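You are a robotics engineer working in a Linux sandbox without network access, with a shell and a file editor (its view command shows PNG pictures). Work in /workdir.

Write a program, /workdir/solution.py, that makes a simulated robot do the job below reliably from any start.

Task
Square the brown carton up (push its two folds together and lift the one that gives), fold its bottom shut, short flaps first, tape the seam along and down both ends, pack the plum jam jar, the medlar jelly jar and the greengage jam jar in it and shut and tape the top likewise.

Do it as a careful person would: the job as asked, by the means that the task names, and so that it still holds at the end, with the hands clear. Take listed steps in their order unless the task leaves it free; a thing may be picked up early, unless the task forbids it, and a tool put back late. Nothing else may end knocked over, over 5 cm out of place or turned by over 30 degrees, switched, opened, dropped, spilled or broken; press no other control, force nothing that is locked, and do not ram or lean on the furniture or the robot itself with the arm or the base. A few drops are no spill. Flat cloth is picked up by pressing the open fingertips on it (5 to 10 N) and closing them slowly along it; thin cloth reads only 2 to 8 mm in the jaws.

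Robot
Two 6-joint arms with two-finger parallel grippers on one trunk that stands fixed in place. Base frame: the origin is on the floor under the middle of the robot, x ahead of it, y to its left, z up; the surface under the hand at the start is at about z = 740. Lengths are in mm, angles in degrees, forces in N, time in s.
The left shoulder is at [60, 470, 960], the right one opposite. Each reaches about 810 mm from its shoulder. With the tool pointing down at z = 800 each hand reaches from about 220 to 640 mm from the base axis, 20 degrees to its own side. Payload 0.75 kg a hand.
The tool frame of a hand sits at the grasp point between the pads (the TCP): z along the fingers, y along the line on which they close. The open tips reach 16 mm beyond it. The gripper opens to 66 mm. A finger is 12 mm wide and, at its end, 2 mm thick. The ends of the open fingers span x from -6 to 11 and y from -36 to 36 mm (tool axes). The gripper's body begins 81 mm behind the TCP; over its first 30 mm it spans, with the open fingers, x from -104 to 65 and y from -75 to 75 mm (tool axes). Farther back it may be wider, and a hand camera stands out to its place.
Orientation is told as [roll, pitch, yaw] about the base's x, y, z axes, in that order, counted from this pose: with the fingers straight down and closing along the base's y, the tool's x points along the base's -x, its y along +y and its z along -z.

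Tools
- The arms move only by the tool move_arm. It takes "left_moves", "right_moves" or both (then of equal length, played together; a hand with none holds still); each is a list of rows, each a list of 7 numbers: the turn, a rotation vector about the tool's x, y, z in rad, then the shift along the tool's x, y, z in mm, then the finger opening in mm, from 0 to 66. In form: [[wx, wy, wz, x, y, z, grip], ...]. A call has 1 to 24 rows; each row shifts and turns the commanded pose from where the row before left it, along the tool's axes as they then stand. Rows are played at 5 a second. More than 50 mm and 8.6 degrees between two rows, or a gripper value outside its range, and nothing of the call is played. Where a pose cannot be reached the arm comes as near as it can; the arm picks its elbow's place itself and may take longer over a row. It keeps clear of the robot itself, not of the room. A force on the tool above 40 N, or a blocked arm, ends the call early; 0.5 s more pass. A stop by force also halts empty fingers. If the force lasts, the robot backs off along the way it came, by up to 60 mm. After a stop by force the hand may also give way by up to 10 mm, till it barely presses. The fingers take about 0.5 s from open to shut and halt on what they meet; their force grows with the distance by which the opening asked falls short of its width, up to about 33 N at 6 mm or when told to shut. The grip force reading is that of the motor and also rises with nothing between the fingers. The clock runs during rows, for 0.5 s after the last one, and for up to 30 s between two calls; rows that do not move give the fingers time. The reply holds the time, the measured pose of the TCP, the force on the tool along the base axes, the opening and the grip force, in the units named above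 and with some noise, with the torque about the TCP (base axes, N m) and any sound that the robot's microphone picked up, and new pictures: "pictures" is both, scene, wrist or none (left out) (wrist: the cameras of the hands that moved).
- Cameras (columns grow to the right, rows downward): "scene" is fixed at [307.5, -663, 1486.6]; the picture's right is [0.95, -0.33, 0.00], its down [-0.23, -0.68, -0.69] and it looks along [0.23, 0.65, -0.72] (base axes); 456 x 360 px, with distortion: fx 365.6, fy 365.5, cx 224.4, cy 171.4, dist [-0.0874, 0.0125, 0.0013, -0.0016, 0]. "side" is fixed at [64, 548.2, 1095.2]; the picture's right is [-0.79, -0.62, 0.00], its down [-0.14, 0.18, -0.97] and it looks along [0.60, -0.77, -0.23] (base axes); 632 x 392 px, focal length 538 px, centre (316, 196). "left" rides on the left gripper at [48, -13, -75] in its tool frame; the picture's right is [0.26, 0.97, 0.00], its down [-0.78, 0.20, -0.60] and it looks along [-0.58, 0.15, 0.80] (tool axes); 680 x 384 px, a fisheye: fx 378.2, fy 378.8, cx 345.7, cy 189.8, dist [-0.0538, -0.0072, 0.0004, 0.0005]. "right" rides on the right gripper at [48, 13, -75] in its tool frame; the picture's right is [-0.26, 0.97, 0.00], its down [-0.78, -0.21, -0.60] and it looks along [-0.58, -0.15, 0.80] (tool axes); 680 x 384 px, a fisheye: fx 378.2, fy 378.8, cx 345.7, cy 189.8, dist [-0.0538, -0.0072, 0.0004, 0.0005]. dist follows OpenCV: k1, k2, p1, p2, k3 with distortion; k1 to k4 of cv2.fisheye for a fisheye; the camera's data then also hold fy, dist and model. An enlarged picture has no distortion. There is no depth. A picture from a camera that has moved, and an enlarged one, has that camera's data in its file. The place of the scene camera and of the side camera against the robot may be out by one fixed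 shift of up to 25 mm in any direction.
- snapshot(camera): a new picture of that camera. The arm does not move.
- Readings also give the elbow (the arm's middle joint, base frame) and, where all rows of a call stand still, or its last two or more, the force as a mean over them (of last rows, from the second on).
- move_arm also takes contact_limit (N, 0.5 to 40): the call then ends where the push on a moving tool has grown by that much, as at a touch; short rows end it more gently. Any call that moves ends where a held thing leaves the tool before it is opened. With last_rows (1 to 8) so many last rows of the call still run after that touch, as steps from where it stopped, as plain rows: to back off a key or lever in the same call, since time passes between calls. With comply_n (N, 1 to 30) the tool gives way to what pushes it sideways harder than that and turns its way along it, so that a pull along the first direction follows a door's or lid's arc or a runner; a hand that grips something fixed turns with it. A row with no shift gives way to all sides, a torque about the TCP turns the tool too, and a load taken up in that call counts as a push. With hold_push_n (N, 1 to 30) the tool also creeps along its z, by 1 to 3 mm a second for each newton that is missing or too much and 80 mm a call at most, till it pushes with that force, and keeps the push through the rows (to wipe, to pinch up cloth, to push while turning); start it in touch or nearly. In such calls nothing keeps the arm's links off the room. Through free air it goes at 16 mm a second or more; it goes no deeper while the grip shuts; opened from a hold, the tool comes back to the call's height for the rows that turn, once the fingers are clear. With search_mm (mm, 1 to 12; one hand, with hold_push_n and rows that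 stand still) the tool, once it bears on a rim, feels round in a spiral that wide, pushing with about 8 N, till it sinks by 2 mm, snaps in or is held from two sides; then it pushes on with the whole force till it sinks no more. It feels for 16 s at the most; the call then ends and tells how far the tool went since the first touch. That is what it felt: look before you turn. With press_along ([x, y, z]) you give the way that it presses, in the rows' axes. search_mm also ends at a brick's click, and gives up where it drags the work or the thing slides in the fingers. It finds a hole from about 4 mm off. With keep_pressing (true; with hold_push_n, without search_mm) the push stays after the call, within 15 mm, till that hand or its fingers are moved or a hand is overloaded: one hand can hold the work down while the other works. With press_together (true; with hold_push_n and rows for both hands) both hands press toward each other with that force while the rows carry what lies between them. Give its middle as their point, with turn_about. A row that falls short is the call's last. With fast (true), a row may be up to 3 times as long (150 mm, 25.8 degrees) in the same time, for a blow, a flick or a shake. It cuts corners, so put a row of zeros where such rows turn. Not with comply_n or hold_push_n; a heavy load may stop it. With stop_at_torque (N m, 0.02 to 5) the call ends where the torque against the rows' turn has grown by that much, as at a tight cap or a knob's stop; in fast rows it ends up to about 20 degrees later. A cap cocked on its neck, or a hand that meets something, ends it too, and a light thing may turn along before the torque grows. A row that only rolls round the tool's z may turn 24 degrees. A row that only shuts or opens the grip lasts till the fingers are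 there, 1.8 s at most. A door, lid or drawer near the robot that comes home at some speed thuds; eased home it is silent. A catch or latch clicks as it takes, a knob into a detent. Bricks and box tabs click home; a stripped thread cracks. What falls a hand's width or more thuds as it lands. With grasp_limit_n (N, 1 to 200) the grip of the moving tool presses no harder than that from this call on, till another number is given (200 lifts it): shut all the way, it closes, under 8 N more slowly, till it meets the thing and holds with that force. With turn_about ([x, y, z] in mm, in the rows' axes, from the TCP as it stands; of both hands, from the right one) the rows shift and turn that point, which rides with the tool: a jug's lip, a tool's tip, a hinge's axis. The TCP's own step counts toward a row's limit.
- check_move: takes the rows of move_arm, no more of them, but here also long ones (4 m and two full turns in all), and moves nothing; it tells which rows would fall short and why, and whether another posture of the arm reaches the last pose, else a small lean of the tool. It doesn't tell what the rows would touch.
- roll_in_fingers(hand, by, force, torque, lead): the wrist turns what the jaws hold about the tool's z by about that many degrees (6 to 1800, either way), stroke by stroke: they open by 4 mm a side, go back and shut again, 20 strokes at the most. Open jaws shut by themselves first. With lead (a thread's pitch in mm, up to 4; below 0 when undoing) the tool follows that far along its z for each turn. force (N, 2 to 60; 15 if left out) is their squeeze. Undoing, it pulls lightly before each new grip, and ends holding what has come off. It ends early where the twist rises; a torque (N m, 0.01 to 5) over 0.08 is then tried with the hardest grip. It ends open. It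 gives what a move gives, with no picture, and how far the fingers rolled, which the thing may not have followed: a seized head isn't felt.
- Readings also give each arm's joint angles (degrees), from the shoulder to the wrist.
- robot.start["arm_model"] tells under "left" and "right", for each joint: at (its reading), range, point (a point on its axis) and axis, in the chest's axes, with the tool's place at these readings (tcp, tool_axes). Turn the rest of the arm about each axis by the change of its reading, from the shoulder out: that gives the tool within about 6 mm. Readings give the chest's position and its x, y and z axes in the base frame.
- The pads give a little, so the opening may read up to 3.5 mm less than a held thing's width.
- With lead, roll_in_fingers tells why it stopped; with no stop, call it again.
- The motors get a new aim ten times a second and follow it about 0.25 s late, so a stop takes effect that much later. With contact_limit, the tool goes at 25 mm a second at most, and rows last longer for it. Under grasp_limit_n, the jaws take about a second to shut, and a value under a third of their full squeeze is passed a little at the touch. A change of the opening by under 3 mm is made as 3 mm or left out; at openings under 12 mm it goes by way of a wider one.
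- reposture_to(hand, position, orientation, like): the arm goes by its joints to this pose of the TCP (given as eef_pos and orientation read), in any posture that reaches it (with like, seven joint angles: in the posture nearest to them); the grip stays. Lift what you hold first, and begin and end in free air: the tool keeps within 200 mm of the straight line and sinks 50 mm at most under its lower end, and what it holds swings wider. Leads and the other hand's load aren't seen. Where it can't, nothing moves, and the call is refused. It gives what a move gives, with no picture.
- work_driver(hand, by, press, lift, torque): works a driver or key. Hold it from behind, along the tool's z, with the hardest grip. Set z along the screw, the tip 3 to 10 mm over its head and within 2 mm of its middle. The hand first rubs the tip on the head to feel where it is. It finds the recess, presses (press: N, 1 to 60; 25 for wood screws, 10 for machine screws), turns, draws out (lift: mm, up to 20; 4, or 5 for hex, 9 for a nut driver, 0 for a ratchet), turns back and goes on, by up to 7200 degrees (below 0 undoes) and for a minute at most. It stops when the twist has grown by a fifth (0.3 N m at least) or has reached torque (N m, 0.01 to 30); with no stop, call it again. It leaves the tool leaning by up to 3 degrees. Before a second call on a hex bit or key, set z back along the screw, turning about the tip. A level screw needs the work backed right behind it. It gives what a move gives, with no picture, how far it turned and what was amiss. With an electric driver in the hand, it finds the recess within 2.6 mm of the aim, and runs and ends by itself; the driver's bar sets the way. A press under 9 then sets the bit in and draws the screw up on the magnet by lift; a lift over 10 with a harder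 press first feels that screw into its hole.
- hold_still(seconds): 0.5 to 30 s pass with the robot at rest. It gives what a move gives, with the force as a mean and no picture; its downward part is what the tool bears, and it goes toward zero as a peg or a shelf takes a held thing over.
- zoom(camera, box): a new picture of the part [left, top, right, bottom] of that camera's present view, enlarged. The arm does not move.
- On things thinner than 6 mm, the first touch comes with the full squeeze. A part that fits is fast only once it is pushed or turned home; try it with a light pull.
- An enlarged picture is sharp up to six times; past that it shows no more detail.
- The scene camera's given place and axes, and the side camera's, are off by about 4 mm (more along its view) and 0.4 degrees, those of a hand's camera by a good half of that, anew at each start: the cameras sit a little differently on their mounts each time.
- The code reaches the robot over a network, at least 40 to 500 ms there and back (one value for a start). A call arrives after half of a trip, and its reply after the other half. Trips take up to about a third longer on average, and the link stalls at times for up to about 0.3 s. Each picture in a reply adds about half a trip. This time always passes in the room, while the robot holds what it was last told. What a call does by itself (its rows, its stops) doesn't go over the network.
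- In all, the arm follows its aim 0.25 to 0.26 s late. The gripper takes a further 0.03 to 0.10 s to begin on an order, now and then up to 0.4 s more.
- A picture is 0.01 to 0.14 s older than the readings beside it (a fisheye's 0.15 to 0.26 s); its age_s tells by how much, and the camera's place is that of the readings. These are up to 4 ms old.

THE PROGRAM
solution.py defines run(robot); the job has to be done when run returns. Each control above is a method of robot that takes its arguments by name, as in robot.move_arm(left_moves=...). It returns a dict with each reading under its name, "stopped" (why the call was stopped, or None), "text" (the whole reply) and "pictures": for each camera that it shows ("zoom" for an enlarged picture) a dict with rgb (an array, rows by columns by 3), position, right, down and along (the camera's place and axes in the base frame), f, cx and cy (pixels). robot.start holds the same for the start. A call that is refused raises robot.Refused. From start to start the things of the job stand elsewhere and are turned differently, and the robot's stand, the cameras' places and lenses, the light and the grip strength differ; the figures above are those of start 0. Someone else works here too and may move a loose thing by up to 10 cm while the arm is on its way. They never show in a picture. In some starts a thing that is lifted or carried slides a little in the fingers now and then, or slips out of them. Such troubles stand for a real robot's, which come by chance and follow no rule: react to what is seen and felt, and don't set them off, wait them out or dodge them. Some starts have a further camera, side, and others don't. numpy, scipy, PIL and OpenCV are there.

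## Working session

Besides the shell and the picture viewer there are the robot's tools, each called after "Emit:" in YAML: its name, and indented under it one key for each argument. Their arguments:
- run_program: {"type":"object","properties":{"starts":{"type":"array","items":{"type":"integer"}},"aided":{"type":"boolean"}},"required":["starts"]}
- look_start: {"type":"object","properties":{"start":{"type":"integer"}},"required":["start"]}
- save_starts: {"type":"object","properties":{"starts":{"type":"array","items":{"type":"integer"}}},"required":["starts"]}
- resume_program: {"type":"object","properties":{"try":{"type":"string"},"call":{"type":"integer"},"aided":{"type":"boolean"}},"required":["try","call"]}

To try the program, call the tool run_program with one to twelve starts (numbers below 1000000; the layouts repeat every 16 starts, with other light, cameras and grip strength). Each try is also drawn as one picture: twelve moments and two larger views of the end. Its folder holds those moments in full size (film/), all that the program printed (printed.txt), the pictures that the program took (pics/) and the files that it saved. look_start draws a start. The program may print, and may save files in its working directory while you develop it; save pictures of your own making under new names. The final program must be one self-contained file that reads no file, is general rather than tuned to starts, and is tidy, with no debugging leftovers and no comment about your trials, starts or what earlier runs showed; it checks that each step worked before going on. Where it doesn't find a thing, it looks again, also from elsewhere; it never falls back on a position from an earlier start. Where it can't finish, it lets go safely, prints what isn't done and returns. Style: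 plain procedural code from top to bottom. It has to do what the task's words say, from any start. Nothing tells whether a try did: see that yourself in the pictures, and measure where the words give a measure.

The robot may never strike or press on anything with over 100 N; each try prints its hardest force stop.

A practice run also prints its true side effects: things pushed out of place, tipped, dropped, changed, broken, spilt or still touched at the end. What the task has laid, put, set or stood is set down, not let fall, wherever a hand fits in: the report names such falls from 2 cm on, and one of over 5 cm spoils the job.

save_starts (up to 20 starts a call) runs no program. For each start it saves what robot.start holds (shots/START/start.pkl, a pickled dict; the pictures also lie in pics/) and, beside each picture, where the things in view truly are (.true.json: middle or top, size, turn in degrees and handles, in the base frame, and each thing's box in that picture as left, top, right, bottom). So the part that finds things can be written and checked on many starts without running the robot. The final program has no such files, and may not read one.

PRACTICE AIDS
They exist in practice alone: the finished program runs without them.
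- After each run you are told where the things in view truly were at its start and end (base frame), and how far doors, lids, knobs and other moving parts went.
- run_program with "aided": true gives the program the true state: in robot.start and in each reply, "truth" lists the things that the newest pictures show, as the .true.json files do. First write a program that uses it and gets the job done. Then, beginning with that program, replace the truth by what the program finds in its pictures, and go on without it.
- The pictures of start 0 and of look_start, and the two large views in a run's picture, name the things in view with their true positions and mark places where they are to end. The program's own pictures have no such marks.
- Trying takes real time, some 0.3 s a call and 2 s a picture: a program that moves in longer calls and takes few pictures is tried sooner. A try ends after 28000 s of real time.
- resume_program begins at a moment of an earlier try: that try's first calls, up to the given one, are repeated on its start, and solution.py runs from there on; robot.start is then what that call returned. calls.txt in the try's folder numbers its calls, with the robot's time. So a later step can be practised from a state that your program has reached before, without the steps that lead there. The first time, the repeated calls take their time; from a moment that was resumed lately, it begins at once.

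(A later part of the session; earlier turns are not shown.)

```bash
cd /workdir && cat src/d_looking.py src/d_start.py src/d_up.py
```

```text
# ---------------------------------------------------------------- looking

def begin(robot):
    S.robot, S.things, S.jars, S.gun_home = robot, {}, {}, None
    S.errors, S.load = {h: np.zeros((3, 6)) for h in HANDS}, {h: NOTHING for h in HANDS}
    S.weight, S.point = {h: 0 for h in HANDS}, {h: STILL for h in HANDS}
    S.aim, S.command, S.lead, S.trim, S.push, S.unsure = {}, {}, {}, {}, {}, {}
    take(robot.start)
    S.opening = {h: min(max(width(h), 0), 66) for h in HANDS}
    for hand in HANDS:
        start_afresh(hand)


def look(name):
    wait(.5)
    return make_view(name, S.robot.snapshot(camera=name)["pictures"][name], S.reply)


def camera_pose(hand, target, toward, elevation, distance, roll=0):
    """The pose at which a hand's camera faces a target from a level direction."""
    s = SIDE[hand]
    along = -toward * cos(elevation) - Z * sin(elevation)
    R = turn(along * roll) @ tool_axes(along, np.cross(along, Z)) @ tool_axes(vec(-.58, .15 * s, .8), vec(.26 * s, .97, 0)).T
    return target - along * distance - R @ (vec(48, -13 * s, -75) - TCP_TO_TIP), R


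def face(hand, target, bearing, elevation, distance):
    """Takes a hand to where its camera faces a target, as nearly from the given side as it can."""
    best, blocks = (-1e9, None), obstacles()
    for swing in (0, -20, 20, -45, 45):
        for rise in (0, 12, -12):
            for roll in range(0, 360, 30):
                pose = camera_pose(hand, target, heading(bearing + swing), min(elevation + rise, 88), distance, roll)
                q, room = joints_for(hand, pose, 1)
                score = -abs(swing) - abs(rise) - .1 * np.abs(q - S.aim[hand]).sum()
                if room > 8 and score > best[0] and clearance(hand, q, 66, blocks) > 25:
                    best = score, q
    if best[1] is None:
        raise Trouble("the %s hand finds no place to look from" % hand)
    travel(hand, best[1], 66)


def put_carton(box):
    S.box, S.things["carton"] = box, panels(box)


def fit_carton(views, box, doubt, flaps=None):
    """Fits a carton on the table to the views.

    doubt is in mm; flaps gives the doubt in the angles of those that may have moved.
    """
    flaps = flaps or {}

    def shaped(x):
        angles = {**box.flaps, **{key: box.flaps.get(key, 0) + a for key, a in zip(flaps, x[7:])}}
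        rise = 0 if standing(box) else WIDTH / 2 * (sin(box.square + x[6]) - sin(box.square))
        return carton(box.middle + x[:3] + Z * rise, turn(x[3:6]) @ box.axes, box.square + x[6], angles)

    def model(view, x):
        return view, brown_part(shaped(x))

    spread = vec(doubt, doubt, 2, 1, 1, doubt / 2, doubt / 3, *flaps.values())
    scales = [s for s in (32, 24, 16, 10, 6, 4, 2.5, 1.5, 1.5) if s < 1.5 * max([doubt, *flaps.values()]) + 3]
    x, _, share = fit_outline(views, model, spread, scales)
    return shaped(x), share



def survey(doubt=8, flap_doubt=6, others=(), hands=HANDS):
    """Looks at the carton with both hands and brings its model up to date. others: shapes that it may have instead."""
    views, first = [], S.box
    flaps = {(wall, 1 if first.axes[2, 1] > 0 else -1): flap_doubt for wall in WALLS if standing(first)}
    for bearing, elevation, distance in ((100, 55, 330), (140, 62, 430))[not standing(first):] + ((120, 72, 470),):
        for hand in hands:
            face(hand, first.middle + Z * 40 * standing(first), SIDE[hand] * bearing, elevation, distance)
        views += [look(hand) for hand in hands]
        box, share = fit_carton(views, first, doubt, flaps)
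        for shape in (first, *others):
            if share < .9:
                yaw = azimuth(shape.axes[:, 0])
                place, found, _ = search(views, carton_marks(shape), shape.middle, 140, yaw + np.arange(-40, 41, 4), 5)
                guess = carton(place + Z * shape.middle[2], turn(Z * (found - yaw)) @ shape.axes, shape.square, shape.flaps)
                box, share = max((box, share), fit_carton(views, guess, 14, flaps), key=lambda fit: fit[1])
        note("survey", share, *show(box))  #D
        if share > .8:
            put_carton(box)
            truth("  is", (), ())  #D
            return
    raise Trouble("the carton does not look as it should")


def recheck(*hands):
    """A last look before the hands touch the carton."""
    box, share = fit_carton([look(hand) for hand in hands], S.box, 6)
    note("recheck", sys._getframe(1).f_code.co_name, share, box.middle - S.box.middle)  #D


# ---------------------------------------------------------------- finding the things

# Till they are found, low things may lie anywhere, and the leaflet may stand anywhere at the back.
UNSEEN = [(vec(500, 0, TABLE), np.eye(3), vec(500, 900, 75)), (vec(760, -150, TABLE), np.eye(3), vec(250, 500, 270))]
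OVERVIEW = {"left": ((430, 0), (430, 300)), "right": ((430, -170), (430, -480))}


def varied_postures(hand, target, count):
    """Joint angles, as unlike one another as can be, at which a hand's camera faces a target."""
    distance = max(380, norm(level(target - SHOULDER[hand])) - 260)
    q, room = map(np.array, zip(*[joints_for(hand, camera_pose(hand, target, heading(bearing), elevation, distance, roll), 1)
                                  for bearing in range(0, 360, 30) for elevation in (45, 60, 80) for roll in range(0, 360, 30)]))
    q = q[(room > 12) & (q[:, 4] > 25) & (np.abs(q[:, 3]) < 110)]
    q = q[clearance(hand, q, 66, obstacles()) > 35]
    chosen = [q[norm(q - S.aim[hand]).argmin()]]
    while len(chosen) < count:
        chosen.append(q[norm((q[:, None] - chosen) * vec(2, 2, 2, 1.5, 1.5, .6)).min(1).argmax()])
    for k in range(1, count):
        chosen[k:] = sorted(chosen[k:], key=lambda c: np.abs((c - chosen[k - 1]) / PACE).max())
    return chosen


def overview(bearing):
    views = []
    for hand in HANDS:
        for x, y in OVERVIEW[hand]:
            face(hand, vec(x, y, TABLE), 180 - SIDE[hand] * bearing, 72, 420)
            views.append(look(hand))
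        rest(hand)
    return views


def calibration_views(target, count):
    views = []
    for hand in HANDS:
        for q in varied_postures(hand, target, count):
            travel(hand, q, 66)
            views.append(look(hand))
        rest(hand)
    return views


def sight_flat_carton(count):
    """Calibrates both arms on the flat carton. Returns the views."""
    views = calibration_views(S.box.middle, count)
    place, yaw, _ = search(views, carton_marks(S.box), S.box.middle, 140, azimuth(S.box.axes[:, 0]) + np.arange(-30, 31, 3), 6)
    before = S.errors
    place, agreeing = calibrate(views, vec(*place[:2], yaw))
    note("calibrated", place, agreeing, S.errors)  #D
    if agreeing < count - 2:
        S.errors = before
        raise Trouble("the views of the flat carton do not agree")
    put_carton(flat_carton(*place))
    return list(map(placed, views))


def slot_light(views, box):
    """How light the flat carton is where the slots between its upper flaps should be, the darker half of it."""
    slots = box.middle + np.array([(-30, s * v, 6) for v in range(60, 115, 6) for s in (1, -1)]) @ box.axes.T
    found = [sample(v.light, project(v, slots))[sample(v.clear, project(v, slots)) > .99] for v in views]
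    return np.mean(np.concatenate(found))


def find_things(bearing):
    S.things = {"unseen": UNSEEN}
    views = overview(bearing)
    place, yaw, score = search(views, carton_marks(flat_carton(0, 0, 0)), vec(400, -120, 0), 280, range(-160, 20, 3), 6)
    if score < .3:
        raise Trouble("the carton is not to be seen")
    put_carton(flat_carton(*place[:2], yaw))
    views = sight_flat_carton(6) + list(map(placed, views))
    note("slots", *[slot_light(views, flat_carton(*S.box.middle[:2], azimuth(S.box.axes[:, 0]) + t)) for t in (0, 180)])  #D
    put_carton(min((flat_carton(*S.box.middle[:2], azimuth(S.box.axes[:, 0]) + t) for t in (0, 180)), key=lambda box: slot_light(views, box)))
    jars = {name: search(views, jar_marks(name), vec(450, 150, 0), 330) for name in JARS}
    gun = search(views, GUN_MARKS, vec(440, -480, 0), 260, range(0, 360, 4))
    leaflet = search(views, LEAFLET_MARKS, vec(650, -150, 0), 240, range(-30, 31, 2), 5)
    note(jars, gun, leaflet)  #D
    if min(found[2] for found in (gun, leaflet, *jars.values())) < .3:
        raise Trouble("a jar, the tape gun or the leaflet is not to be seen")
    del S.things["unseen"]
    for name, found in jars.items():
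        put_jar(name, found[0] + Z * TABLE)
    put_gun(gun_at(*gun[0][:2], gun[1]))
    W = turn(Z * leaflet[1])
    axes = W @ tool_axes(LEAFLET_SLOPE, X)
    S.things["leaflet"] = [(leaflet[0] + Z * TABLE + axes @ vec(20, 0, LEAFLET_LENGTH / 2), axes, vec(20, LEAFLET_WIDTH / 2 + 8, LEAFLET_LENGTH / 2))]
    S.back = leaflet[0][0] - LEAFLET_WIDTH / 2 * abs(W[0, 1])
    S.parking = [foot for foot in PARKING if shows(views, "other", ring(foot, 45)).mean() < -.1]
    note("parking", S.parking)  #D


# ---------------------------------------------------------------- setting the carton up

def drag_carton(spots, place, swing):
    """Slides the flat carton to a place and turns it, under the fingertips of the hands that press on its spots."""
    box = S.box
    steps = [(level(box.middle) + (place - level(box.middle)) * t, swing * t) for t in np.linspace(0, 1, 7)]
    axes = {}

    def pose(hand, tool, middle, angle, height=0):
        return middle + turn(Z * angle) @ spots[hand] + Z * (TABLE + 10 + height), tool

    def all_at(step, height=0, force=0):
        return {hand: (pose(hand, axes[hand], *step, height), 30, -Z * force) for hand in spots}

    rest(OTHER[next(iter(spots))])
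    for hand in spots:
        outward = unit(level(SHOULDER[hand] - box.middle))
        choices = [leaning(outward, 9, heading(camera * -SIDE[hand])) for camera in range(0, 181, 30)]
        number, q = posture(hand, [[pose(hand, tool, *steps[0], 60)] + [pose(hand, tool, *step) for step in steps[::2]] for tool in choices],
                            30, but=["carton"])
        axes[hand] = choices[number]
        travel(hand, q, 30)
    glide(all_at(steps[0], 14))
    settle(*spots)
    glide(all_at(steps[0]), all_at(steps[0], 0, 8), speed=5)
    force_through(*[all_at(step, 0, 8) for step in steps[1:] + steps[-1:] * 2], speed=8)
    truth("dragged")  #D
    slacken(*spots)
    glide(all_at(steps[-1], 5), all_at(steps[-1], 60))
    put_carton(flat_carton(*place[:2], azimuth(box.axes[:, 0]) + swing))


def centre_carton():
    """Brings the flat carton to lie between the arms, with the fold that gives on the right."""
    place = vec(np.clip(S.back - 132, 350, 405), -55, 0)
    for _ in range(9):
        survey()
        box, swing = S.box, wrap(-90 - azimuth(S.box.axes[:, 0]))
        off = norm((box.middle - place) * vec(1, .5, 0))
        if box.square > 15 or off < 10 and abs(swing) < 4:
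            return
        if off > 40 or abs(swing) < 4:
            drag_carton({"right": box.axes @ vec(45, 20, 0)}, place, 0)
        else:
            swing = np.clip(swing, -45, 45)
            spot = heading(90 - swing / 2)
            spot = spot * min(125, 1 / np.abs(spot @ box.axes / vec(150, 98, 1)).max())
            drag_carton({"left": spot, "right": -spot}, place, swing)
    raise Trouble("the flat carton does not slide")


def open_carton(tilt, force):
    """The left fingertips back one fold, while the right ones push the other and lift it till the walls have gone past square."""
    box = S.box
    along, up = unit(level(box.axes[:, 0])), unit(level(box.axes[:, 1]))
    pivot = level(wall_frame(box, "front")[0]) + along * LENGTH / 2 + Z * (TABLE + CARD)
    fold, lifting = level(pivot) - along * (LENGTH + 1) + Z * (TABLE + 1.5), leaning(along, tilt, along)

    def lifter(angle, gap=0, push=STILL):
        wall, face = along * cos(angle) + Z * sin(angle), along * sin(angle) - Z * cos(angle)
        corner = pivot + wall * WIDTH + (face * CARD - wall * 9) * ramp(angle, 30, 80) + along * gap
        return {"right": ((corner + lifting[:, 0] * 6, lifting), 50, push)}

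    def squeeze(angle):
        push = -along * cos(angle / 2.4) - Z * sin(angle / 2.4)
        push *= np.interp(angle, (20, 60), (force, 5))
        return lifter(angle, 0, push) | goal("left", push=-level(push) - Z * 4)

    def span():
        return norm(where("right")[0] - where("left")[0])

    choices = [leaning(-along, 49, camera) for camera in (up, -up)]
    number, q = posture("left", [[(fold - along * 30 + Z * 70, axes), (fold, axes)] for axes in choices], 0, but=["carton"])
    backing, first = choices[number], max(box.square, 2)
    way = [lifter(first, 25), lifter(first), lifter(70), lifter(138)]
    travel("left", q, 0)
    travel("right", posture("right", [[moved(way[0]["right"][0], Z * 60)] + [w["right"][0] for w in way]], 50, but=["carton"], other=NOWHERE)[1], 50)
    recheck(*HANDS)
    for gap, height, down in ((10, 12, 0), (8, 0, 2)):
        glide(goal("left", (fold - along * gap + Z * height, backing), 0, -Z * down)
              | goal("right", moved(lifter(first, gap)["right"][0], Z * height), 50, -Z * down), speed=8)
        if not down:
            settle(*HANDS)
    glide(goal("left", (fold, backing), 0, along * 2 - Z * 3) | lifter(first, 0, -along * 2 - Z * 2), speed=3)
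    glide(squeeze(first), squeeze(first))
    truth("squeezed")  #D
    flat = span()
    angles = [angle for angle in (6, 10, 15, 22, 30, 40, 52, 65, 80, 92, 102, 110) if angle > first]
    for angle in angles:
        glide(squeeze(angle), speed=5)
        correct("right", vec(7, 3, 3, 4, 6, 4), .7)
        note(angle, "span", flat - span())  #D
        angle in (15, 40, 80, 110) and truth("opening")  #D
        if angle == 40 and first < 15 and span() > flat - 9:
            slacken("right")
            glide(squeeze(20), squeeze(3), lifter(3, 20) | goal("left", (fold - along * 15 + Z * 3, backing), 0, STILL), speed=6)
            glide({hand: (moved(aimed(hand), Z * 70), None, None) for hand in HANDS})
            return
    slacken("right")
    press = -Z * 6 - along * 2
    glide(lifter(114, 0, press), speed=4)
    glide(lifter(122, 0, press) | goal("left", (fold - along * 45 + Z * 4, backing), 0, STILL), speed=6)
    go("left", (fold - along * 170 + Z * 130, backing))
    truth("left out")  #D
    glide(lifter(130, 0, press), lifter(139, 0, press * 1.5), lifter(139), speed=4)
    truth("overbent")  #D
    glide(lifter(120), lifter(105), lifter(92, 10), lifter(88, 30), speed=8)
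    shift("right", Z * 70 + along * 20)
    put_carton(flat_carton(*(pivot - along * (LENGTH / 2 + 20))[:2], azimuth(along), 90))


def square_up():
    for tilt, force in ((41, 18), (37, 22), (45, 22), (41, 26), (39, 14)):
        open_carton(tilt, force)
        survey(20, others=[flat_carton(*S.box.middle[:2], azimuth(S.box.axes[:, 0]), square) for square in (90, 70, 45, 20, 2)])
        if S.box.square > 85:
            return
        if S.box.square < 15:
            centre_carton()
    raise Trouble("the carton does not square up")


def pinch_card(hand):
    grip(hand, 0)
    note("pinch", width(hand), lag(hand))  #D


def stand_up():
    """Takes the lying carton by a short bottom flap and stands it on its top flaps."""
    box, place = S.box, work_place()
    along, up = unit(level(box.axes[:, 0])), unit(level(box.axes[:, 1]))
    swing, start = wrap(WORK_BEARING - azimuth(along)), level(box.middle)

    def grasp(pitch, height, radius, back=0):
        axes = tool_axes(up * cos(pitch) - Z * sin(pitch), -Z)
        return on_flap(hinge(box, "left", -1), 0, radius, -CARD / 2) + Z * height - axes[:, 2] * back, axes

    def motion(tip, yaw, lift):
        W = turn(Z * swing * yaw) @ turn(-along * tip)
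        height = TABLE + (WIDTH / 2 + CARD) * cos(tip) + (48 + FLAP) * sin(tip) + lift
        return start + (place - start) * tip / 90 + Z * height, W

    def carrying(pose, step):
        middle, W = motion(*step)
        return middle + W @ (pose[0] - box.middle), W @ pose[1]

    steps = [(0, 0, 25)] + [(90 * min(1.3 * t, 1), t * t, 25) for t in np.linspace(0, 1, 13)[1:]] + [(90, 1, 10)]
    holds = ((42, 5, 48), (48, 8, 52), (55, 1, 53))
    number, q = posture("left", [[moved(grasp(*hold, 50), Z * 30), grasp(*hold)] + [carrying(grasp(*hold), step) for step in steps]
                                  for hold in holds], 30, but=["carton"], other=NOWHERE)
    hold = holds[number]
    rest("right")
    travel("left", q, 30)
    recheck("left")
    go("left", moved(grasp(*hold, 36), Z * 8))
    settle("left")
    go("left", grasp(*hold), speed=8)
    settle("left")
    pinch_card("left")
    S.weight["left"], S.load["left"] = .7, np.r_[grasp(*hold)[1].T @ (box.middle - grasp(*hold)[0]), 70][None]
    truth("pinched")  #D
    for k in (0, 1):  #D
        go("left", *[carrying(grasp(*hold), step) for step in steps[4 * k:4 * k + 4]], speed=12, spin=4); truth("up")  #D
    steps = steps[8:]  #D
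    go("left", *[carrying(grasp(*hold), step) for step in steps], speed=12, spin=4)
    settle("left")
    truth("upended")  #D
    go("left", carrying(grasp(*hold), (90, 1, -2)), speed=3)
    let_go("left", 30)
    go("left", carrying(grasp(*hold, 70), (90, 1, 0)), speed=10)
    middle, W = motion(90, 1, 0)
    put_carton(carton(middle, W @ box.axes, box.square, box.flaps))
    survey(15)
```

```bash
cd /workdir && cat src/e_box.py src/f_flaps.py src/g_jars.py
```

```text
# ---------------------------------------------------------------- the standing carton

WORK_BEARING, PACK_BEARING, PACK_PLACE = -22, 0, vec(370, 50, 0)
HALF_HEIGHT = 48 + CARD / 2


def work_place():
    """Where both arms reach the carton well, and the tape gun stays clear of the leaflet."""
    return vec(np.clip(S.back - 190, 348, 385), -85, 0)


def seam():
    """The level direction of the seam, away from the robot, and the direction to its left."""
    along = unit(level(S.box.axes[:, 0]))
    along = along * np.sign(along @ heading(WORK_BEARING))
    return along, np.cross(Z, along)


def upper_flap(side):
    return max(WALLS, key=lambda wall: wall_frame(S.box, wall)[2] @ side), 1 if S.box.axes[2, 1] > 0 else -1


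def crease(side):
    return hinge(S.box, *upper_flap(side))


def set_flaps(angle, *sides):
    S.box.flaps.update({upper_flap(side): angle for side in sides})
    put_carton(S.box)


def out_of_place(place, bearing):
    return norm(level(S.box.middle - place)) > 15 or abs(wrap(bearing - azimuth(seam()[0]))) > 5


def lead_by_flap(place, bearing):
    """Takes the open carton by an upright long flap and leads it to a place."""
    box, (along, left) = S.box, seam()
    spot = on_flap(crease(-left), box.flaps.get(upper_flap(-left), 0), 48, -CARD / 2)
    swing, start = wrap(bearing - azimuth(along)), level(box.middle)

    def pose(axes, share, height):
        W = turn(Z * swing * share)
        return start + (place - start) * share + W @ (spot - start) + Z * height, W @ axes

    choices = [tool_axes(-Z, camera) for camera in (along, -along)]
    number, q = posture("right", [[pose(axes, 0, 60)] + [pose(axes, t, 0) for t in (0, .5, 1)] for axes in choices], 36, but=["carton"])
    axes = choices[number]
    travel("right", q, 36)
    recheck("right")
    go("right", pose(axes, 0, 30))
    settle("right")
    go("right", pose(axes, 0, 0), speed=10)
    pinch_card("right")
    go("right", *[pose(axes, t, 5) for t in np.linspace(0, 1, 7)], speed=10, spin=3)
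    settle("right")
    go("right", pose(axes, 1, 0))
    grip("right", 36)
    go("right", pose(axes, 1, 60))
    put_carton(carton(place + Z * box.middle[2], turn(Z * swing) @ box.axes, box.square, box.flaps))
    survey()


def carry_box(place, bearing, overturn=False):
    """Takes the carton between both hands' fingertips and slides it to a place, or turns it over on the way."""
    box, (along, left) = S.box, seam()
    swing, first = wrap(bearing - azimuth(along)), 0 if overturn else 180
    start, end = box.middle - Z * 16 * cos(first), place + Z * (TABLE + HALF_HEIGHT + 16)

    def pose(hand, middle, roll, yaw, slant, gap=0):
        W, lean = turn(Z * yaw), 10 * cos(roll)
        out, up = W @ left * SIDE[hand], W @ turn(left * (roll + slant)) @ Z
        return middle + out * (WIDTH / 2 + CARD + 1 + gap), tool_axes(-out * cos(lean) - up * sin(lean), up)

    def way(sense):
        steps = [(start + (end - start) * t, sense * (first + (180 - first) * t), swing * t) for t in np.linspace(0, 1, 13)]
        return steps[:1] + [(level(p) + Z * 905, *angles) for p, *angles in steps] + [(end + Z * 8, *steps[-1][1:])] if overturn else steps

    slants, senses = (0, 18, -18), (1, -1)
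    for sense in senses:
        try:
            chosen = {h: posture(h, [[pose(h, *step, slant) for step in way(sense)] for slant in slants], but=["carton"], other=NOWHERE)
                      for h in HANDS}
            break
        except Trouble:
            if sense == senses[-1]:
                raise
    steps = way(sense)

    def both(step, gap=0, force=0):
        return {h: (pose(h, *step, slants[chosen[h][0]], gap), 66, -turn(Z * step[2]) @ left * SIDE[h] * force) for h in HANDS}

    for hand in HANDS:
        travel(hand, joints_for(hand, both(steps[0], 30)[hand][0], flip_of(chosen[hand][1]))[0], 66)
    recheck(*HANDS)
    glide(both(steps[0], 6))
    settle(*HANDS)
    glide(both(steps[0], 0, 1), both(steps[0], 0, 10), speed=3)
    for step in steps[1:]:
        glide(both(step, 0, 10), speed=10, spin=4)
        for hand in HANDS:
            correct(hand, 2, .6)
    last = steps[-1][1:]
    glide(both((end - Z * 2, *last), 0, 10), speed=3)
    truth("carried")  #D
    slacken(*HANDS)
    glide(both((end, *last)), both((end + Z * 5, *last), 30), speed=6)
    axes = turn(Z * swing) @ turn(left * (180 - first)) @ box.axes
    put_carton(carton(end - Z * 16, axes, box.square, box.flaps))


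# ---------------------------------------------------------------- folding the flaps

def short_pusher(hand, angle, above=2):
    """The pose in which shut fingertips bear on a short flap: the right's on the far one, the left's on the near one."""
    along, left = seam()
    if hand == "right":
        out, aside, axes = along, -8, leaning(heading(azimuth(along) - 20), 28, left)
    else:
        out, aside, axes = -along, 12, leaning(-along, 40, left)
    return on_flap(crease(out), angle, 54 - angle / 14, above) + left * aside, axes


def fold_short_flaps(most):
    """Pushes both short flaps over at once, so that the carton stays where it is, and creases them."""
    def both(angle, above=2):
        return {hand: (short_pusher(hand, angle, above), 0, None) for hand in HANDS}

    for hand in HANDS:
        way = [moved(short_pusher(hand, 0, 30), Z * 20), short_pusher(hand, 0), short_pusher(hand, most)]
        travel(hand, posture(hand, [way], 0, but=["carton"])[1], 0)
    recheck(*HANDS)
    glide(both(0, 14))
    settle(*HANDS)
    force_through(*map(both, np.linspace(0, most, 11)), both(most, 1), both(most, 1), speed=6)
    truth("short held")  #D
    force_through(both(94))
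    slacken("right")
    go("right", short_pusher("right", 55, 8), moved(short_pusher("right", 55, 8), Z * 50), speed=10)


def holder(tilt, s, height):
    """The right hand's pose in the gap between the short flaps, leaning toward the far one by tilt."""
    along, left = seam()
    axes = turn(left * tilt) @ leaning(-left, 15 - .7 * tilt, left)
    return S.box.middle + along * s - left * 22 + Z * (44.5 + height), axes


def wedge_short_flaps():
    """The back of a right finger lays the far flap down again. Spread between both edges, the fingers keep both down."""
    along, left = seam()
    set_flaps(92, -along)
    set_flaps(60, along)
    way = [holder(26, -5, 100), holder(26, -5, -12), holder(0, 0, -12)]
    travel("right", posture("right", [way], 30, but=["carton"])[1], 28)
    go("right", holder(26, -5, 22))
    settle("right")
    for tilt, height, opening in ((26, 5, 28), (26, -4, 28), (26, -12, 28), (20, -12, 38), (13, -12, 48), (6, -12, 54), (0, -12, 66)):
        force_through(goal("right", holder(tilt, -5 * (tilt > 10), height), opening, along * tilt / 12) | goal("left"), speed=4, spin=3)
    slacken("left")
    go("left", short_pusher("left", 90, 12), moved(short_pusher("left", 90, 12), Z * 45 - along * 45), speed=10)
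    truth("wedged")  #D
    set_flaps(90, along, -along)


def fold_long_flaps():
    """The left hand folds the left flap and backs that wall with its other finger, while the right one folds the right flap."""
    along, left = seam()

    def fork(angle, above, axes):
        return on_flap(crease(left), angle, 46, above) + unit(left - Z) * 33, axes

    def pusher(angle, above):
        return on_flap(crease(-left), angle, 54, above), leaning(-left, 42, left)

    choices = [leaning(left, 45, camera) for camera in (along, -along)]
    ways = [[moved(fork(0, 30, axes), Z * 20), fork(0, 0, axes), fork(90, 0, axes)] for axes in choices]
    number, q = posture("left", ways, but=["carton"])
    travel("left", q, 66)
    go("left", fork(0, 15, choices[number]))
    settle("left")
    force_through(*[goal("left", fork(min(angle, 90), 1, choices[number])) for angle in range(0, 111, 10)], speed=6)
    truth("left long")  #D
    set_flaps(90, left)
    slacken("right")
    grip("right", 36)
    go("right", holder(0, 0, 85))
    travel("right", posture("right", [[moved(pusher(0, 35), Z * 20), pusher(0, 0), pusher(90, 0)]], 0, but=["carton"])[1], 0)
    go("right", pusher(0, 15))
    settle("right")
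    force_through(*[goal("right", pusher(min(angle, 90), 1.5)) | goal("left") for angle in range(0, 111, 10)], speed=6)
    truth("right long")  #D
    slacken(*HANDS)
    glide({hand: (moved(aimed(hand), Z * 60 + left * SIDE[hand] * 45), None, None) for hand in HANDS})
    set_flaps(50, left, -left)
    set_flaps(88, along, -along)


# ---------------------------------------------------------------- the jars

JAR_HOLD = 52.0
PARKING = [vec(x, y, TABLE) for x, y in ((590, 400), (500, 400), (545, 315), (500, 490), (590, 490), (630, 310), (410, 480))]
HANDOVER = [vec(x, y, TABLE) for x, y in ((440, 60), (360, 100), (520, 60), (330, 20), (450, 150))]

# A jar's place in the carton (along the seam, to its left), the hand camera's bearing from the seam and the tool's lean.
SLOTS = ((-20, 38, 290, 15), (27, 0, 120, 10), (-20, -38, 70, 20))


def put_jar(name, foot):
    S.jars[name] = foot
    S.things[name] = [(foot + Z * JAR_HEIGHT / 2, np.eye(3), vec(JAR_RADIUS, JAR_RADIUS, JAR_HEIGHT / 2))]


def jar_pose(foot, bearing, lean):
    """The pose that holds a jar by its lid, leaning toward the hand's camera."""
    return foot + Z * JAR_HOLD, leaning(heading(bearing), lean, heading(bearing))


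def locate_jar(hand, name):
    """Finds a jar anew, from where the hand stands or else from farther off. Returns how far off it was thought to be."""
    views, thought = [], S.jars[name]
    for bearing in (None, 180, 120, 240):
        if bearing:
            face(hand, thought, bearing, 68, 380)
        views.append(look(hand))
        place, _, score = search(views, jar_marks(name), thought, 150, step=3)
        x, _, share = fit_outline(views, lambda view, x: (view, solids((place + vec(*x, TABLE), np.eye(3)), JAR_PARTS)),
                                  vec(8, 8), (16, 10, 6, 4, 2.5, 1.5))
        note(name, place + vec(*x, 0), score, share)  #D
        if score > .35 and share > .7:
            put_jar(name, place + vec(*x, TABLE))
            return norm(S.jars[name] - thought) + 100 * bool(bearing)
    raise Trouble("the %s is not to be seen" % name)


def jar_posture(hand, name, foot, lean, height, aside, opening):
    """The bearing at which a hand comes down best on a jar's place, and its joint angles at a height over it and aside."""
    bearings = range(0, 360, 15)
    ways = [[jar_pose(foot + off, b, lean) for off in (Z * height + heading(b) * aside, Z * height, -Z * 5)] for b in bearings]
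    number, q = posture(hand, ways, opening, but=[name], least=2)
    return bearings[number], q


def pick_jar(hand, name, leans):
    """Takes a jar by its lid and lifts it off the table, at the first of the leans that the arm can. Returns that."""
    for _ in range(3):
        lean, (bearing, q) = first_that_works(lambda lean: jar_posture(hand, name, S.jars[name], lean, 70, 30 + lean, 66), leans)
        travel(hand, q, 66)
        settle(hand)
        if locate_jar(hand, name) > 25:
            continue
        pose = jar_pose(S.jars[name], bearing, lean)
        go(hand, moved(pose, Z * 45), moved(pose, Z * 22))
        settle(hand)
        go(hand, pose, speed=8)
        settle(hand)
        if norm(lag(hand)) < 6:
            grip(hand, 0)
        note(name, "held", lean, width(hand), lag(hand))  #D
        if holds_jar(hand):
            del S.things[name]
            S.load[hand], S.weight[hand] = np.array([[*pose[1].T @ (-Z * z), 28] for z in (12, 28)]), 1.5
            go(hand, moved(pose, Z * 25), speed=8)
            return lean
        let_go(hand, 66)
        go(hand, moved(pose, Z * 70))
    raise Trouble("the %s could not be taken" % name)


def holds_jar(hand):
    return 42 < width(hand) < 54


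def let_go(hand, opening):
    S.load[hand], S.weight[hand], S.point[hand] = NOTHING, 0, STILL
    grip(hand, opening)


def move_jar(hand, name, spots):
    """Sets a jar down on the first of the spots that is free."""
    others = [block for thing, blocks in S.things.items() if thing != name for block in blocks]
    spots = [foot for foot in spots if block_gap(np.r_[foot + Z * 30, JAR_RADIUS][None], others) > 28]
    lean = pick_jar(hand, name, (15, 25, 35, 45, 55))
    foot, (bearing, q) = first_that_works(lambda foot: jar_posture(hand, name, foot, lean, 25, 0, 48), spots)
    pose = jar_pose(foot, bearing, lean)
    travel(hand, q)
    settle(hand)
    go(hand, moved(pose, -Z * 3), speed=4)
    let_go(hand, 66)
    go(hand, moved(pose, Z * 50))
    put_jar(name, foot)


def park_jars():
    """Clears the middle of the table."""
    for name in sorted(JARS, key=lambda name: norm(S.jars[name] - SHOULDER["left"])):
        if norm(level(S.jars[name] - SHOULDER["left"])) > 720:
            rest("left")
            move_jar("right", name, HANDOVER)
            rest("right")
        if not (490 < S.jars[name][0] < 630 and S.jars[name][1] > 295):
            move_jar("left", name, S.parking)
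    rest("left")


def pack_jar(name, slot):
    along, left = seam()
    s, w, bearing, lean = slot
    floor = level(S.box.middle) + Z * (TABLE + 2 * CARD)
    pose = jar_pose(floor + along * s + left * w, azimuth(along) + bearing, lean)
    inward = (floor - pose[0]) * vec(.3, .3, 0)
    pick_jar("left", name, [lean])
    back = turn(np.cross(Z, unit(level(SHOULDER["left"] - floor))) * 10)
    way = [(pose[0] + inward + Z * 178, back @ pose[1]), moved(pose, inward + Z * 95), moved(pose, Z * 72), pose]
    travel("left", posture("left", [way], 48, but=["carton"])[1])
    settle("left")
    recheck("right")
    go("left", *way[1:3], speed=10)
    settle("left")
    go("left", moved(pose, Z * 10), speed=6)
    settle("left")
    go("left", moved(pose, -Z * 2), speed=3)
    truth("in", ("scene",), ["left"])  #D
    let_go("left", 58)
    go("left", *way[2::-1], speed=12)


def packed_jars():
    """The jars whose lids show in the carton from above."""
    face("left", S.box.middle, 60, 85, 330)
    views, inside = [look("left")], []
    for name in JARS:
        place, _, score = search(views, jar_marks(name, 2 * CARD)[:3], S.box.middle, 110, step=3)
        note(name, "inside", (place - S.box.middle) @ S.box.axes, score)  #D
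        if score > .3 and (np.abs((place - level(S.box.middle)) @ S.box.axes) < vec(LENGTH / 2, 50, WIDTH / 2)).all():
            inside.append(name)
    return inside


def pack_jars():
    face("right", S.box.middle, -100, 45, 470)
    for name, slot in zip(JARS, SLOTS):
        pack_jar(name, slot)
    if len(packed_jars()) < len(JARS):
        raise Trouble("not all jars are in the carton")
```

```bash
cd /workdir && cat src/h_tape.py; cat dev/h.py dev/mk.py dev/yt.py dev/z3.py dev/zf.py dev/dry.py dev/last.sh
```

```text
# ---------------------------------------------------------------- the tape gun

GUN_WEIGHT, ROLLER = 4.7, 12.0
GUN_BALLS = np.array([(-104 + u, 57 + v, 0, 40) for u in (-20, 20) for v in (-20, 20)] + [
    (0, 5, 14, 20), (0, 5, -12, 20), (-35, 20, 0, 28), (-150, 0, -18, 14)] + [(u, 32, 0, 19) for u in (-180, -215, -250, -280)], float)

# Taken from above, the gun droops in the fingers till its handle's tail rests under the gripper's body.
# In the gun's frame: the fingertips as they take it and as they hold it, and the point that it turns about.
GUN_TAKEN, GUN_HELD, GUN_PIVOT, DROOP = vec(-181, 32, -25), vec(-180, 33, -23), vec(-189, 32, -12), 45
GUN_AXES = tool_axes(X * sin(DROOP) - Z * cos(DROOP), X).T
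SQUINT = vec(2, 2, 3.5, 1, 1.5, 0)  # So much of the seat that the camera sees at first is put down to its mount.


def gun_at(x, y, yaw):
    """The pose of the gun as it lies with its middle at a place."""
    return vec(x, y, TABLE + 30) - turn(Z * yaw) @ GUN_MIDDLE, turn(Z * yaw)


def put_gun(pose):
    S.gun, S.things["gun"] = pose, [(gun_middle(pose), pose[1], vec(154, 63, 29))]


def twist_of(axes, push):
    """How a press with the roller and the gun's own weight turn it in the soft pads, in tool axes."""
    torque = np.cross(axes @ S.point["right"], -push) + np.cross(axes @ S.load["right"][:, :3].mean(0), -Z * GUN_WEIGHT)
    twist = 18 * torque @ axes[:, 2] / 1000
    return turn(vec(0, .8 * max(twist - 4, 0), twist))


def held_gun(x, twist):
    """The gun's pose in tool axes, if it is shifted and turned by x from its usual seat and twisted."""
    axes = twist @ turn(x[3:]) @ GUN_AXES
    return GUN_AXES @ (GUN_PIVOT - GUN_HELD) + x[:3] - axes @ GUN_PIVOT, axes


def seat_gun(x):
    S.seat, (roller, axes) = x, held_gun(x, np.eye(3))
    S.point["right"], S.load["right"], S.weight["right"] = roller, carried(GUN_BALLS, (roller, axes)), GUN_WEIGHT


def see_gun():
    """Finds in the right hand's own picture how the gun sits in its fingers."""
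    view = look("right")
    view.clear[:] = 1
    p, R = where("right")
    twist = twist_of(R, S.push["right"])

    def model(view, x):
        roller, axes = held_gun(x, twist)
        return view, solids((p + R @ roller, R @ axes), GUN_PARTS)

    x, _, share = fit_outline([view], model, vec(4, 2, 4, 5, 5, 8), (24, 16, 10, 6, 4, 2.5, 1.5, 1.5))
    note("   seat", x, share)  #D
    seat_gun(x - S.squint)
    return share


def roller_at(s, height, pitch, press=0, down=0):
    """The right hand's waypoint for the roller at s along the seam and at a height over the flaps.

    pitch is how steeply the gun points down; the roller presses along the seam and downward.
    """
    along, left = seam()
    nose, push = along * cos(pitch) - Z * sin(pitch), along * press - Z * down
    gun = np.column_stack([nose, np.cross(nose, left), -left])
    roller, axes = held_gun(S.seat, twist_of(gun @ GUN_AXES.T, push))
    R = gun @ axes.T
    return goal("right", (S.box.middle + along * s + Z * (HALF_HEIGHT + height) - R @ roller, R), None, push)


def roll(*steps, pressing=None, times=1):
    """Rolls along steps of roller_at; then trims the orders, except in the direction of pressing."""
    glide(*[roller_at(*step) for step in steps], speed=4, spin=2.5)
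    for _ in range(times if pressing is not None else 0):
        if correct("right", 2.5, .6, pressing) > 1.5 and times > 1:
            glide(goal("right"), goal("right"))
    note(steps[-1], "lag", np.round(np.array([seam()[0], Z, -seam()[1]]) @ lag("right")))  #D
    roller_truth()  #D


def fit_gun(views, place, yaw):
    def model(view, x):
        return view, solids(gun_at(*vec(*place[:2], yaw) + x), GUN_PARTS + [GUN_HUB])

    x, _, share = fit_outline(views, model, vec(8, 8, 3), (16, 10, 6, 4, 2.5, 1.5))
    note("gun", vec(*place[:2], yaw) + x, x, share, D.last.get("red tape gun", {}).get("centre"), D.last.get("red tape gun", {}).get("yaw"))  #D
    return gun_at(*vec(*place[:2], yaw) + x), share


def gun_middle(pose):
    return pose[0] + pose[1] @ GUN_MIDDLE


def locate_gun():
    views, thought = [], gun_middle(S.gun)
    for bearing, distance, reach in ((150, 320, 130), (200, 420, 200), (110, 480, 300)):
        face("right", thought, bearing, 72, distance)
        views.append(look("right"))
        place, yaw, score = search(views, GUN_MARKS, thought, reach, range(0, 360, 4))
        pose, share = fit_gun(views, place, yaw)
        if score > .3 and share > .6:
            if S.gun_home is None or norm(gun_middle(pose) - thought) > 40:
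                S.gun_home = pose
            put_gun(pose)
            return
    raise Trouble("the tape gun is not to be seen")


def gun_grasp():
    return S.gun[0] + S.gun[1] @ GUN_TAKEN, S.gun[1] @ tool_axes(-Z, X)


def fetch_gun():
    locate_gun()
    travel("right", posture("right", [[moved(gun_grasp(), Z * 90), gun_grasp()]], 44, but=["gun"])[1], 44)
    fit_gun([look("right")], gun_middle(S.gun), azimuth(S.gun[1][:, 0]))
    pose = gun_grasp()
    go("right", moved(pose, Z * 55))
    settle("right")
    go("right", pose, speed=10)
    settle("right")
    grip("right", 0)
    del S.things["gun"]
    go("right", moved(pose, Z * 200), speed=8)
    S.squint = np.zeros(6)
    seat_gun(S.squint)
    see_gun()
    S.squint = np.clip(S.seat, -SQUINT, SQUINT)
    seat_gun(S.seat - S.squint)


def return_gun():
    """Sets the gun's nose down first and lowers its handle."""
    middle = gun_middle(S.gun_home)

    def pose(swing, droop, height=0):
        axes, edge = turn(Z * swing) @ S.gun_home[1], vec(8, 0, -28)
        return (middle + axes @ (edge - GUN_MIDDLE + Z * height) + turn(axes[:, 1] * droop) @ axes @ (GUN_HELD - edge),
                axes @ tool_axes(-Z, X))

    swings = (0, -6, 6, -12, 12)
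    number, q = posture("right", [[pose(s, DROOP, 50), pose(s, 20), pose(s, 0)] for s in swings], 18)
    swing = swings[number]
    travel("right", q, pace=.6)
    settle("right")
    go("right", pose(swing, DROOP), speed=8)
    S.weight["right"] = GUN_WEIGHT / 2
    go("right", pose(swing, 30), pose(swing, 15), speed=8)
    S.weight["right"] = 0
    go("right", pose(swing, 0, -1), speed=8)
    settle("right")
    let_go("right", 44)
    shift("right", Z * 100)
    axes = turn(Z * swing) @ S.gun_home[1]
    put_gun((middle - axes @ GUN_MIDDLE, axes))


def lift_left():
    slacken("left")
    p, R = aimed("left")
    glide(goal("left", (p + Z * 8, R), None, STILL), goal("left", (p + Z * 50 - R[:, 2] * 25, R)))


def hold_long_flaps():
    """The left fingertips press both long flaps shut near the robot's end of the seam."""
    along, left = seam()
    spot = S.box.middle + Z * HALF_HEIGHT - along * 55
    choices = [leaning(-along, 35, camera) for camera in (along, -along)]
    number, q = posture("left", [[(spot + Z * z, axes) for z in (80, 0)] for axes in choices], but=["carton"])
    travel("left", q, 46)
    go("left", (spot + Z * 48, choices[number]))
    settle("left")
    glide(*[goal("left", (spot + Z * z, choices[number]), opening, -Z * push)
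            for z, opening, push in ((22, 46, 10), (10, 34, 14), (1, 24, 17))], speed=4)
    settle("left", most=5)
    truth("held")  #D
    set_flaps(90, left, -left)


def hold_carton():
    """The left fingertips press the carton on the table, beside the seam."""
    along, left = seam()
    pose = S.box.middle + Z * HALF_HEIGHT + along * 30 + left * 50, leaning(Y, 40, -Y)
    travel("left", posture("left", [[moved(pose, Z * 60), pose]], 0, but=["carton"])[1], 0)
    go("left", moved(pose, Z * 8))
    glide(goal("left", pose, None, -Z * 16), speed=3)


def lay_tape():
    """Rolls up the far wall, along the seam and down the near wall, and tips the gun to cut."""
    along, left = seam()
    wall = LENGTH / 2 + CARD + ROLLER
    way = [(135, -45, 90), (wall, 12, 90), (20, 12, 85), (-60, 12, 60), (-wall, 12, 30), (-wall, -48, 25), (-wall - 8, -48, 70)]
    travel("right", posture("right", [[roller_at(*step)["right"][0] for step in way]], 18, but=["carton"])[1], pace=.6)
    see_gun()
    hold_long_flaps()
    roll((wall + 9, -45, 90), pressing=STILL, times=2)
    roll((wall, -45, 90, -1), (wall, -45, 90, -5), pressing=along, times=2)
    roll((wall, -25, 90, -5, -1), pressing=along)
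    roll((wall, -6, 90, -3, -1.5), pressing=along)
    slacken("right")
    roll((113, 3, 90, -2.5, -1.5), (106, 10, 90, -2.5, -1.5), (101, 13, 90, -2.5, -1), (92, 13, 90, -2))
    roll((84, ROLLER, 90, -1.5, 4), pressing=Z)
    see_gun()
    roll((8, ROLLER, 89, -1.5, 4), pressing=Z)
    lift_left()
    hold_carton()
    roll((-40, ROLLER, 65, -1.5, 3), pressing=Z)
    see_gun()
    roll((-80, ROLLER, 48, -1.5, 3), pressing=Z)
    slacken("right")
    roll((-96, 13, 40, -2.5), (-112, 12, 30, -2.5), (-120, 4, 25, -1, 1), (-120, -12, 25, 0, 1))
    see_gun()
    roll((-wall, -12, 25, 5), pressing=along, times=2)
    see_gun()
    roll((-wall, -14, 25, 6), pressing=along, times=2)
    for height in (-30, -48):
        roll((-wall, height, 25, 5, 1), pressing=along)
    roll(*[(-wall - max(0, 24.5 * sin(pitch) - 11.5 * cos(pitch) - ROLLER), -48, pitch, 3) for pitch in (40, 52, 60, 70)])
    slacken("right")
    roll((-150, -48, 70), (-150, 30, 60))
    lift_left()

# ---------------------------------------------------------------- dev harness
import sys, pickle, builtins, base64, traceback, time
from PIL import Image
_log = open('log.txt', 'w')
def _f(a):
    if isinstance(a, dict): return ' '.join('%s:%s' % (k if not isinstance(k, tuple) else k[0][0] + 'tb'[k[1] < 0], _f(v)) for k, v in a.items())
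    if isinstance(a, (list, tuple, np.ndarray)): return '(' + ' '.join(_f(x) for x in a) + ')'
    if isinstance(a, (float, np.floating)): return ('%.2f' % a).rstrip('0').rstrip('.') if abs(a) < 1 else ('%.1f' % a).replace('.0', '') if abs(a) < 20 else '%.0f' % a
    return str(a)
def note(*a): builtins.print(*[_f(x) for x in a], file=_log, flush=True)
D = SimpleNamespace(last={}, raw=[], n=0, T={}, flaps={}, square=2., fake=False)
def shot(cam, name):
    r = S.robot.snapshot(camera=cam); D.n += 1
    for t in r.get('truth') or []: D.T[t['name']] = t
    if not D.fake: Image.fromarray(r['pictures'][cam]['rgb']).save('%02d_%s.png' % (D.n, name))
    return r
def true_box(T):
    for n, t in T.items():
        w = n.split()
        if n.endswith('wall'): D.square = 180 - t['now'] if 'back' in n else t['now']
        if n.endswith('flap'): D.flaps[w[2], 1 if w[3] == 'top' else -1] = t['now']
    box = carton(np.zeros(3), np.eye(3), D.square, D.flaps); a = []; b = []
    for n, t in T.items():
        w = n.split()
        if n == 'brown carton' or n.endswith('wall'): a.append(wall_frame(box, w[2] if len(w) > 2 else 'front')[0]); b.append(t['centre'])
        if n.endswith('flap'):
            k = w[2], 1 if w[3] == 'top' else -1; H = hinge(box, *k); a += [H[0], on_flap(H, D.flaps[k], 35.3, -CARD / 2)]; b += [t['pivot'], t['centre']]
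    if len(a) < 4: return None
    a = np.array(a); b = np.array(b); R = Rotation.align_vectors(b - b.mean(0), a - a.mean(0))[0].as_matrix()
    return carton(b.mean(0) - R @ a.mean(0), R, D.square, D.flaps)
def show(box): return 'C', np.round(box.middle), 'yaw', azimuth(box.axes[:, 0]), 'up', np.round(box.axes[:, 1] * 57.3), 'sq', box.square, {k: round(v) for k, v in box.flaps.items() if abs(v) > 2.5}
def truth(tag, cams=('side',), hands=HANDS):
    if D.fake: return getattr(S, 'box', None)
    D.T = {} if cams else dict(D.last)
    for c in cams:
        try: shot(c, tag)
        except S.robot.Refused: shot('scene', tag)
    box = true_box(D.T)
    note(tag, *(show(box) if box else ()), *[x for h in hands for x in (h[0].upper(), np.round(lag(h)), np.round(S.reply[h + '_ft_force']), round(width(h)))])
    return box
def zoom_at(cam, P, rad, name):
    if D.fake: return
    r = S.robot.snapshot(camera=cam); v = make_view(cam, r['pictures'][cam], S.reply); u = project(v, P); k = v.focal[0] * rad / norm(P - v.position); H, W = v.rgb.shape[:2]
    r = S.robot.zoom(camera=cam, box=[int(b) for b in (max(0, u[0] - k * W / H), max(0, u[1] - k), min(W, u[0] + k * W / H), min(H, u[1] + k))]); D.n += 1
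    Image.fromarray(r['pictures']['zoom']['rgb']).save('%02d_%s.png' % (D.n, name))
def checkpoint(name):
    S.ck=name; wait(.5); note('CK', name, 't', str(S.reply['time_s']))
    pickle.dump(({k: v for k, v in vars(S).items() if k != 'robot'}, D.flaps, D.square), open('ck_%s.pkl' % name, 'wb'))
def keep(name, obj):
    if not D.fake: pickle.dump(obj, open(name + '.pkl', 'wb'))
_play0=play; SERVO=[]
def play(track, **o):
    r=_play0(track, **o); who=sys._getframe(1).f_code.co_name
    if r: SERVO.extend((who,h,S.aim[h],S.lead[h],S.trim[h].copy(),S.joints[h],S.reply[h+'_ft_force'],S.push[h],S.reply[h+'_wrist_torque'],S.command[h]) for h in track[0])
    return r
def look(name):
    wait(.5); r=S.robot.snapshot(camera=name); v=make_view(name,r['pictures'][name],S.reply); D.n+=1
    D.last={**(D.last if D.n-getattr(D,'lastn',0)==1 else {}),**{t['name']:t for t in r.get('truth') or []}}; D.lastn=D.n
    keep('v%03d'%D.n,(name,r['pictures'][name],{k:x for k,x in S.reply.items() if k not in('pictures','truth')},r.get('truth'),S.errors,getattr(S,'box',None),sys._getframe(1).f_code.co_name))
    return v
def run(robot):
    begin(robot)
    if STATE:
        s, D.flaps, D.square = pickle.loads(base64.b64decode(STATE)); vars(S).update(s); take(robot.start)
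    try: experiment()
    except Exception: note(*[l.strip() for l in traceback.format_exc().split('\n') if l.strip(' ~^')][-9:]) if not D.fake else traceback.print_exc()
    keep('servo',SERVO)
"""python3 dev/mk.py EXP1,EXP2 [runs/X/ck_name.pkl] : builds the dev solution.py, prints the resume call"""
import sys,glob,pickle,base64,os,re
src=''.join(open(f).read() for f in sorted(glob.glob('/workdir/src/[a-y]_*.py')))
state=''
if len(sys.argv)>2:
    s=pickle.load(open(sys.argv[2],'rb')); t=s[0]['reply']['time_s']; pickle.dump(s,open('/tmp/ck.pkl','wb')); s[0].pop('reply'); state=base64.b64encode(pickle.dumps(s)).decode()
    d=os.path.dirname(sys.argv[2]); c=[l.split()[0] for l in open(d+'/calls.txt') if abs(float(l.split()[1])-t)<.06]; print('resume',os.path.basename(d),c)
open('/workdir/solution.py','w').write(src+open('/workdir/dev/h.py').read()+'STATE=%r\n'%state+''.join(open('/workdir/dev/%s.py'%f).read() for f in sys.argv[1].split(',')))
OFF=vec(5,-1.5,0)
def roller_truth():
    if D.fake: return
    return
    D.T={}; shot('side','t')
    if 'red tape gun' not in D.T: shot('scene','t')
    t=D.T.get('red tape gun'); b=true_box(D.T)
    if not t or not b: return
    c,h=np.array(t['centre']),np.array(t['handles'][0]); p,R=where('right'); O0,G0=held_gun(S.seat,twist_of(R,S.push['right'])); O0=p+R@O0; G0=R@G0
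    def f(x):
        G=turn(x)@G0; return np.r_[(G@vec(93.4,17,0)-(c-h)),np.degrees(np.arccos(G[2,2]))-t['tilt'],x*.02]
    G=turn(least_squares(f,np.zeros(3)).x)@G0; r=c-G@vec(-138.5,50.5,-1)
    a=unit(level(b.axes[:,0])); a=a*np.sign(a@heading(-20)); B=np.array([a,Z,np.cross(a,Z)]); u,v,w=(B@G).T
    note('   TRUE roller',np.round(B@(r-b.middle-Z*49.75)),'e',np.degrees(np.arctan2(-u[1],u[0])),'axis',np.degrees(w[:2]),'model err',np.round(B@(O0+OFF-r)),'box',np.round(B@(b.middle-OFF-S.box.middle)),wrap(azimuth(a)-azimuth(seam()[0])))
def inspect():
    a,o=seam(); b=S.box
    rest('right'); face('left',b.middle-a*100+Z*25,azimuth(-a)-30,40,230); look('left')
    face('left',b.middle+Z*50,90,75,260); look('left'); rest('left')
    face('right',b.middle+a*100+Z*25,azimuth(a)-40,50,230); look('right')
def fake_hooks():
    global see_gun
    see_gun=lambda:1
def shut(k):
    fold_short_flaps(105); wedge_short_flaps(); fold_long_flaps(); survey(8,12); checkpoint('shut'+k)
def tape(k):
    fetch_gun(); lay_tape(); return_gun(); survey(); inspect(); checkpoint('taped'+k)
def s1(): find_things(0); park_jars(); centre_carton(); sight_flat_carton(8); checkpoint('flat')
def s2(): square_up(); checkpoint('square')
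def s3():
    stand_up()
    if out_of_place(work_place(),WORK_BEARING): lead_by_flap(work_place(),WORK_BEARING)
    checkpoint('stands')
def s6(): carry_box(PACK_PLACE,PACK_BEARING,True); survey(); checkpoint('upright')
def s7(): pack_jars(); carry_box(work_place(),WORK_BEARING); survey(); checkpoint('packed')
STEPS=dict(start=s1,flat=s2,square=s3,stands=lambda:shut('1'),shut1=lambda:tape('1'),taped1=s6,upright=s7,packed=lambda:shut('2'),shut2=lambda:tape('2'))
def experiment():
    names=list(STEPS)
    for n in names[names.index(getattr(S,'ck','start')):]: STEPS[n]()
    rest(*HANDS)
def experiment():
    park_jars(); centre_carton(); square_up(); stand_up(); S.box.middle+=vec(20,30,0); lead_by_flap(work_place(),WORK_BEARING)
    for k in (0,1):
        fold_short_flaps(105); wedge_short_flaps(); fold_long_flaps(); fetch_gun(); lay_tape(); return_gun(); inspect()
        if k==0: carry_box(PACK_PLACE,PACK_BEARING,True); pack_jars(); carry_box(work_place(),WORK_BEARING)
"""python3 dev/dry.py RUNDIR... : dry run of dev/zf.py after find_things on the saved views of a 063 run"""
import sys,os,pickle,subprocess
subprocess.run('python3 dev/mk.py yt,zf',shell=True,cwd='/workdir')
src=open('/workdir/dev/fake.py').read(); d=sys.argv[1]
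raw=pickle.load(open('/workdir/runs/%s/raw.pkl'%d,'rb')); pickle.dump((0,raw[0][2]) and ({},raw[0][2]),open('/tmp/ck0.pkl','wb')); sys.argv[1]='/tmp/ck0.pkl'
exec(src[:src.index("run(Fake())")])
_ex=experiment
def overview(b): return [make_view(*x[:3]) for x in raw[:4]]
def calibration_views(t,c): return [make_view(*x[:3]) for x in raw[4:]]
def survey(*a,**k): pass
def locate_jar(h,n): return 0
def recheck(*h): pass
def packed_jars(): return JARS
def fit_gun(v,p,y): return S.gun,1
def locate_gun(): S.gun_home=S.gun_home or S.gun
def holds_jar(h): return True
def experiment(): find_things(0); _ex()
_oc=open_carton
def open_carton(*a): S.box=carton(S.box.middle,S.box.axes,2); _oc(*a)
run(Fake()); print(open('log.txt').read())
cd /workdir/runs/$(ls /workdir/runs | sort -n | tail -1)
```

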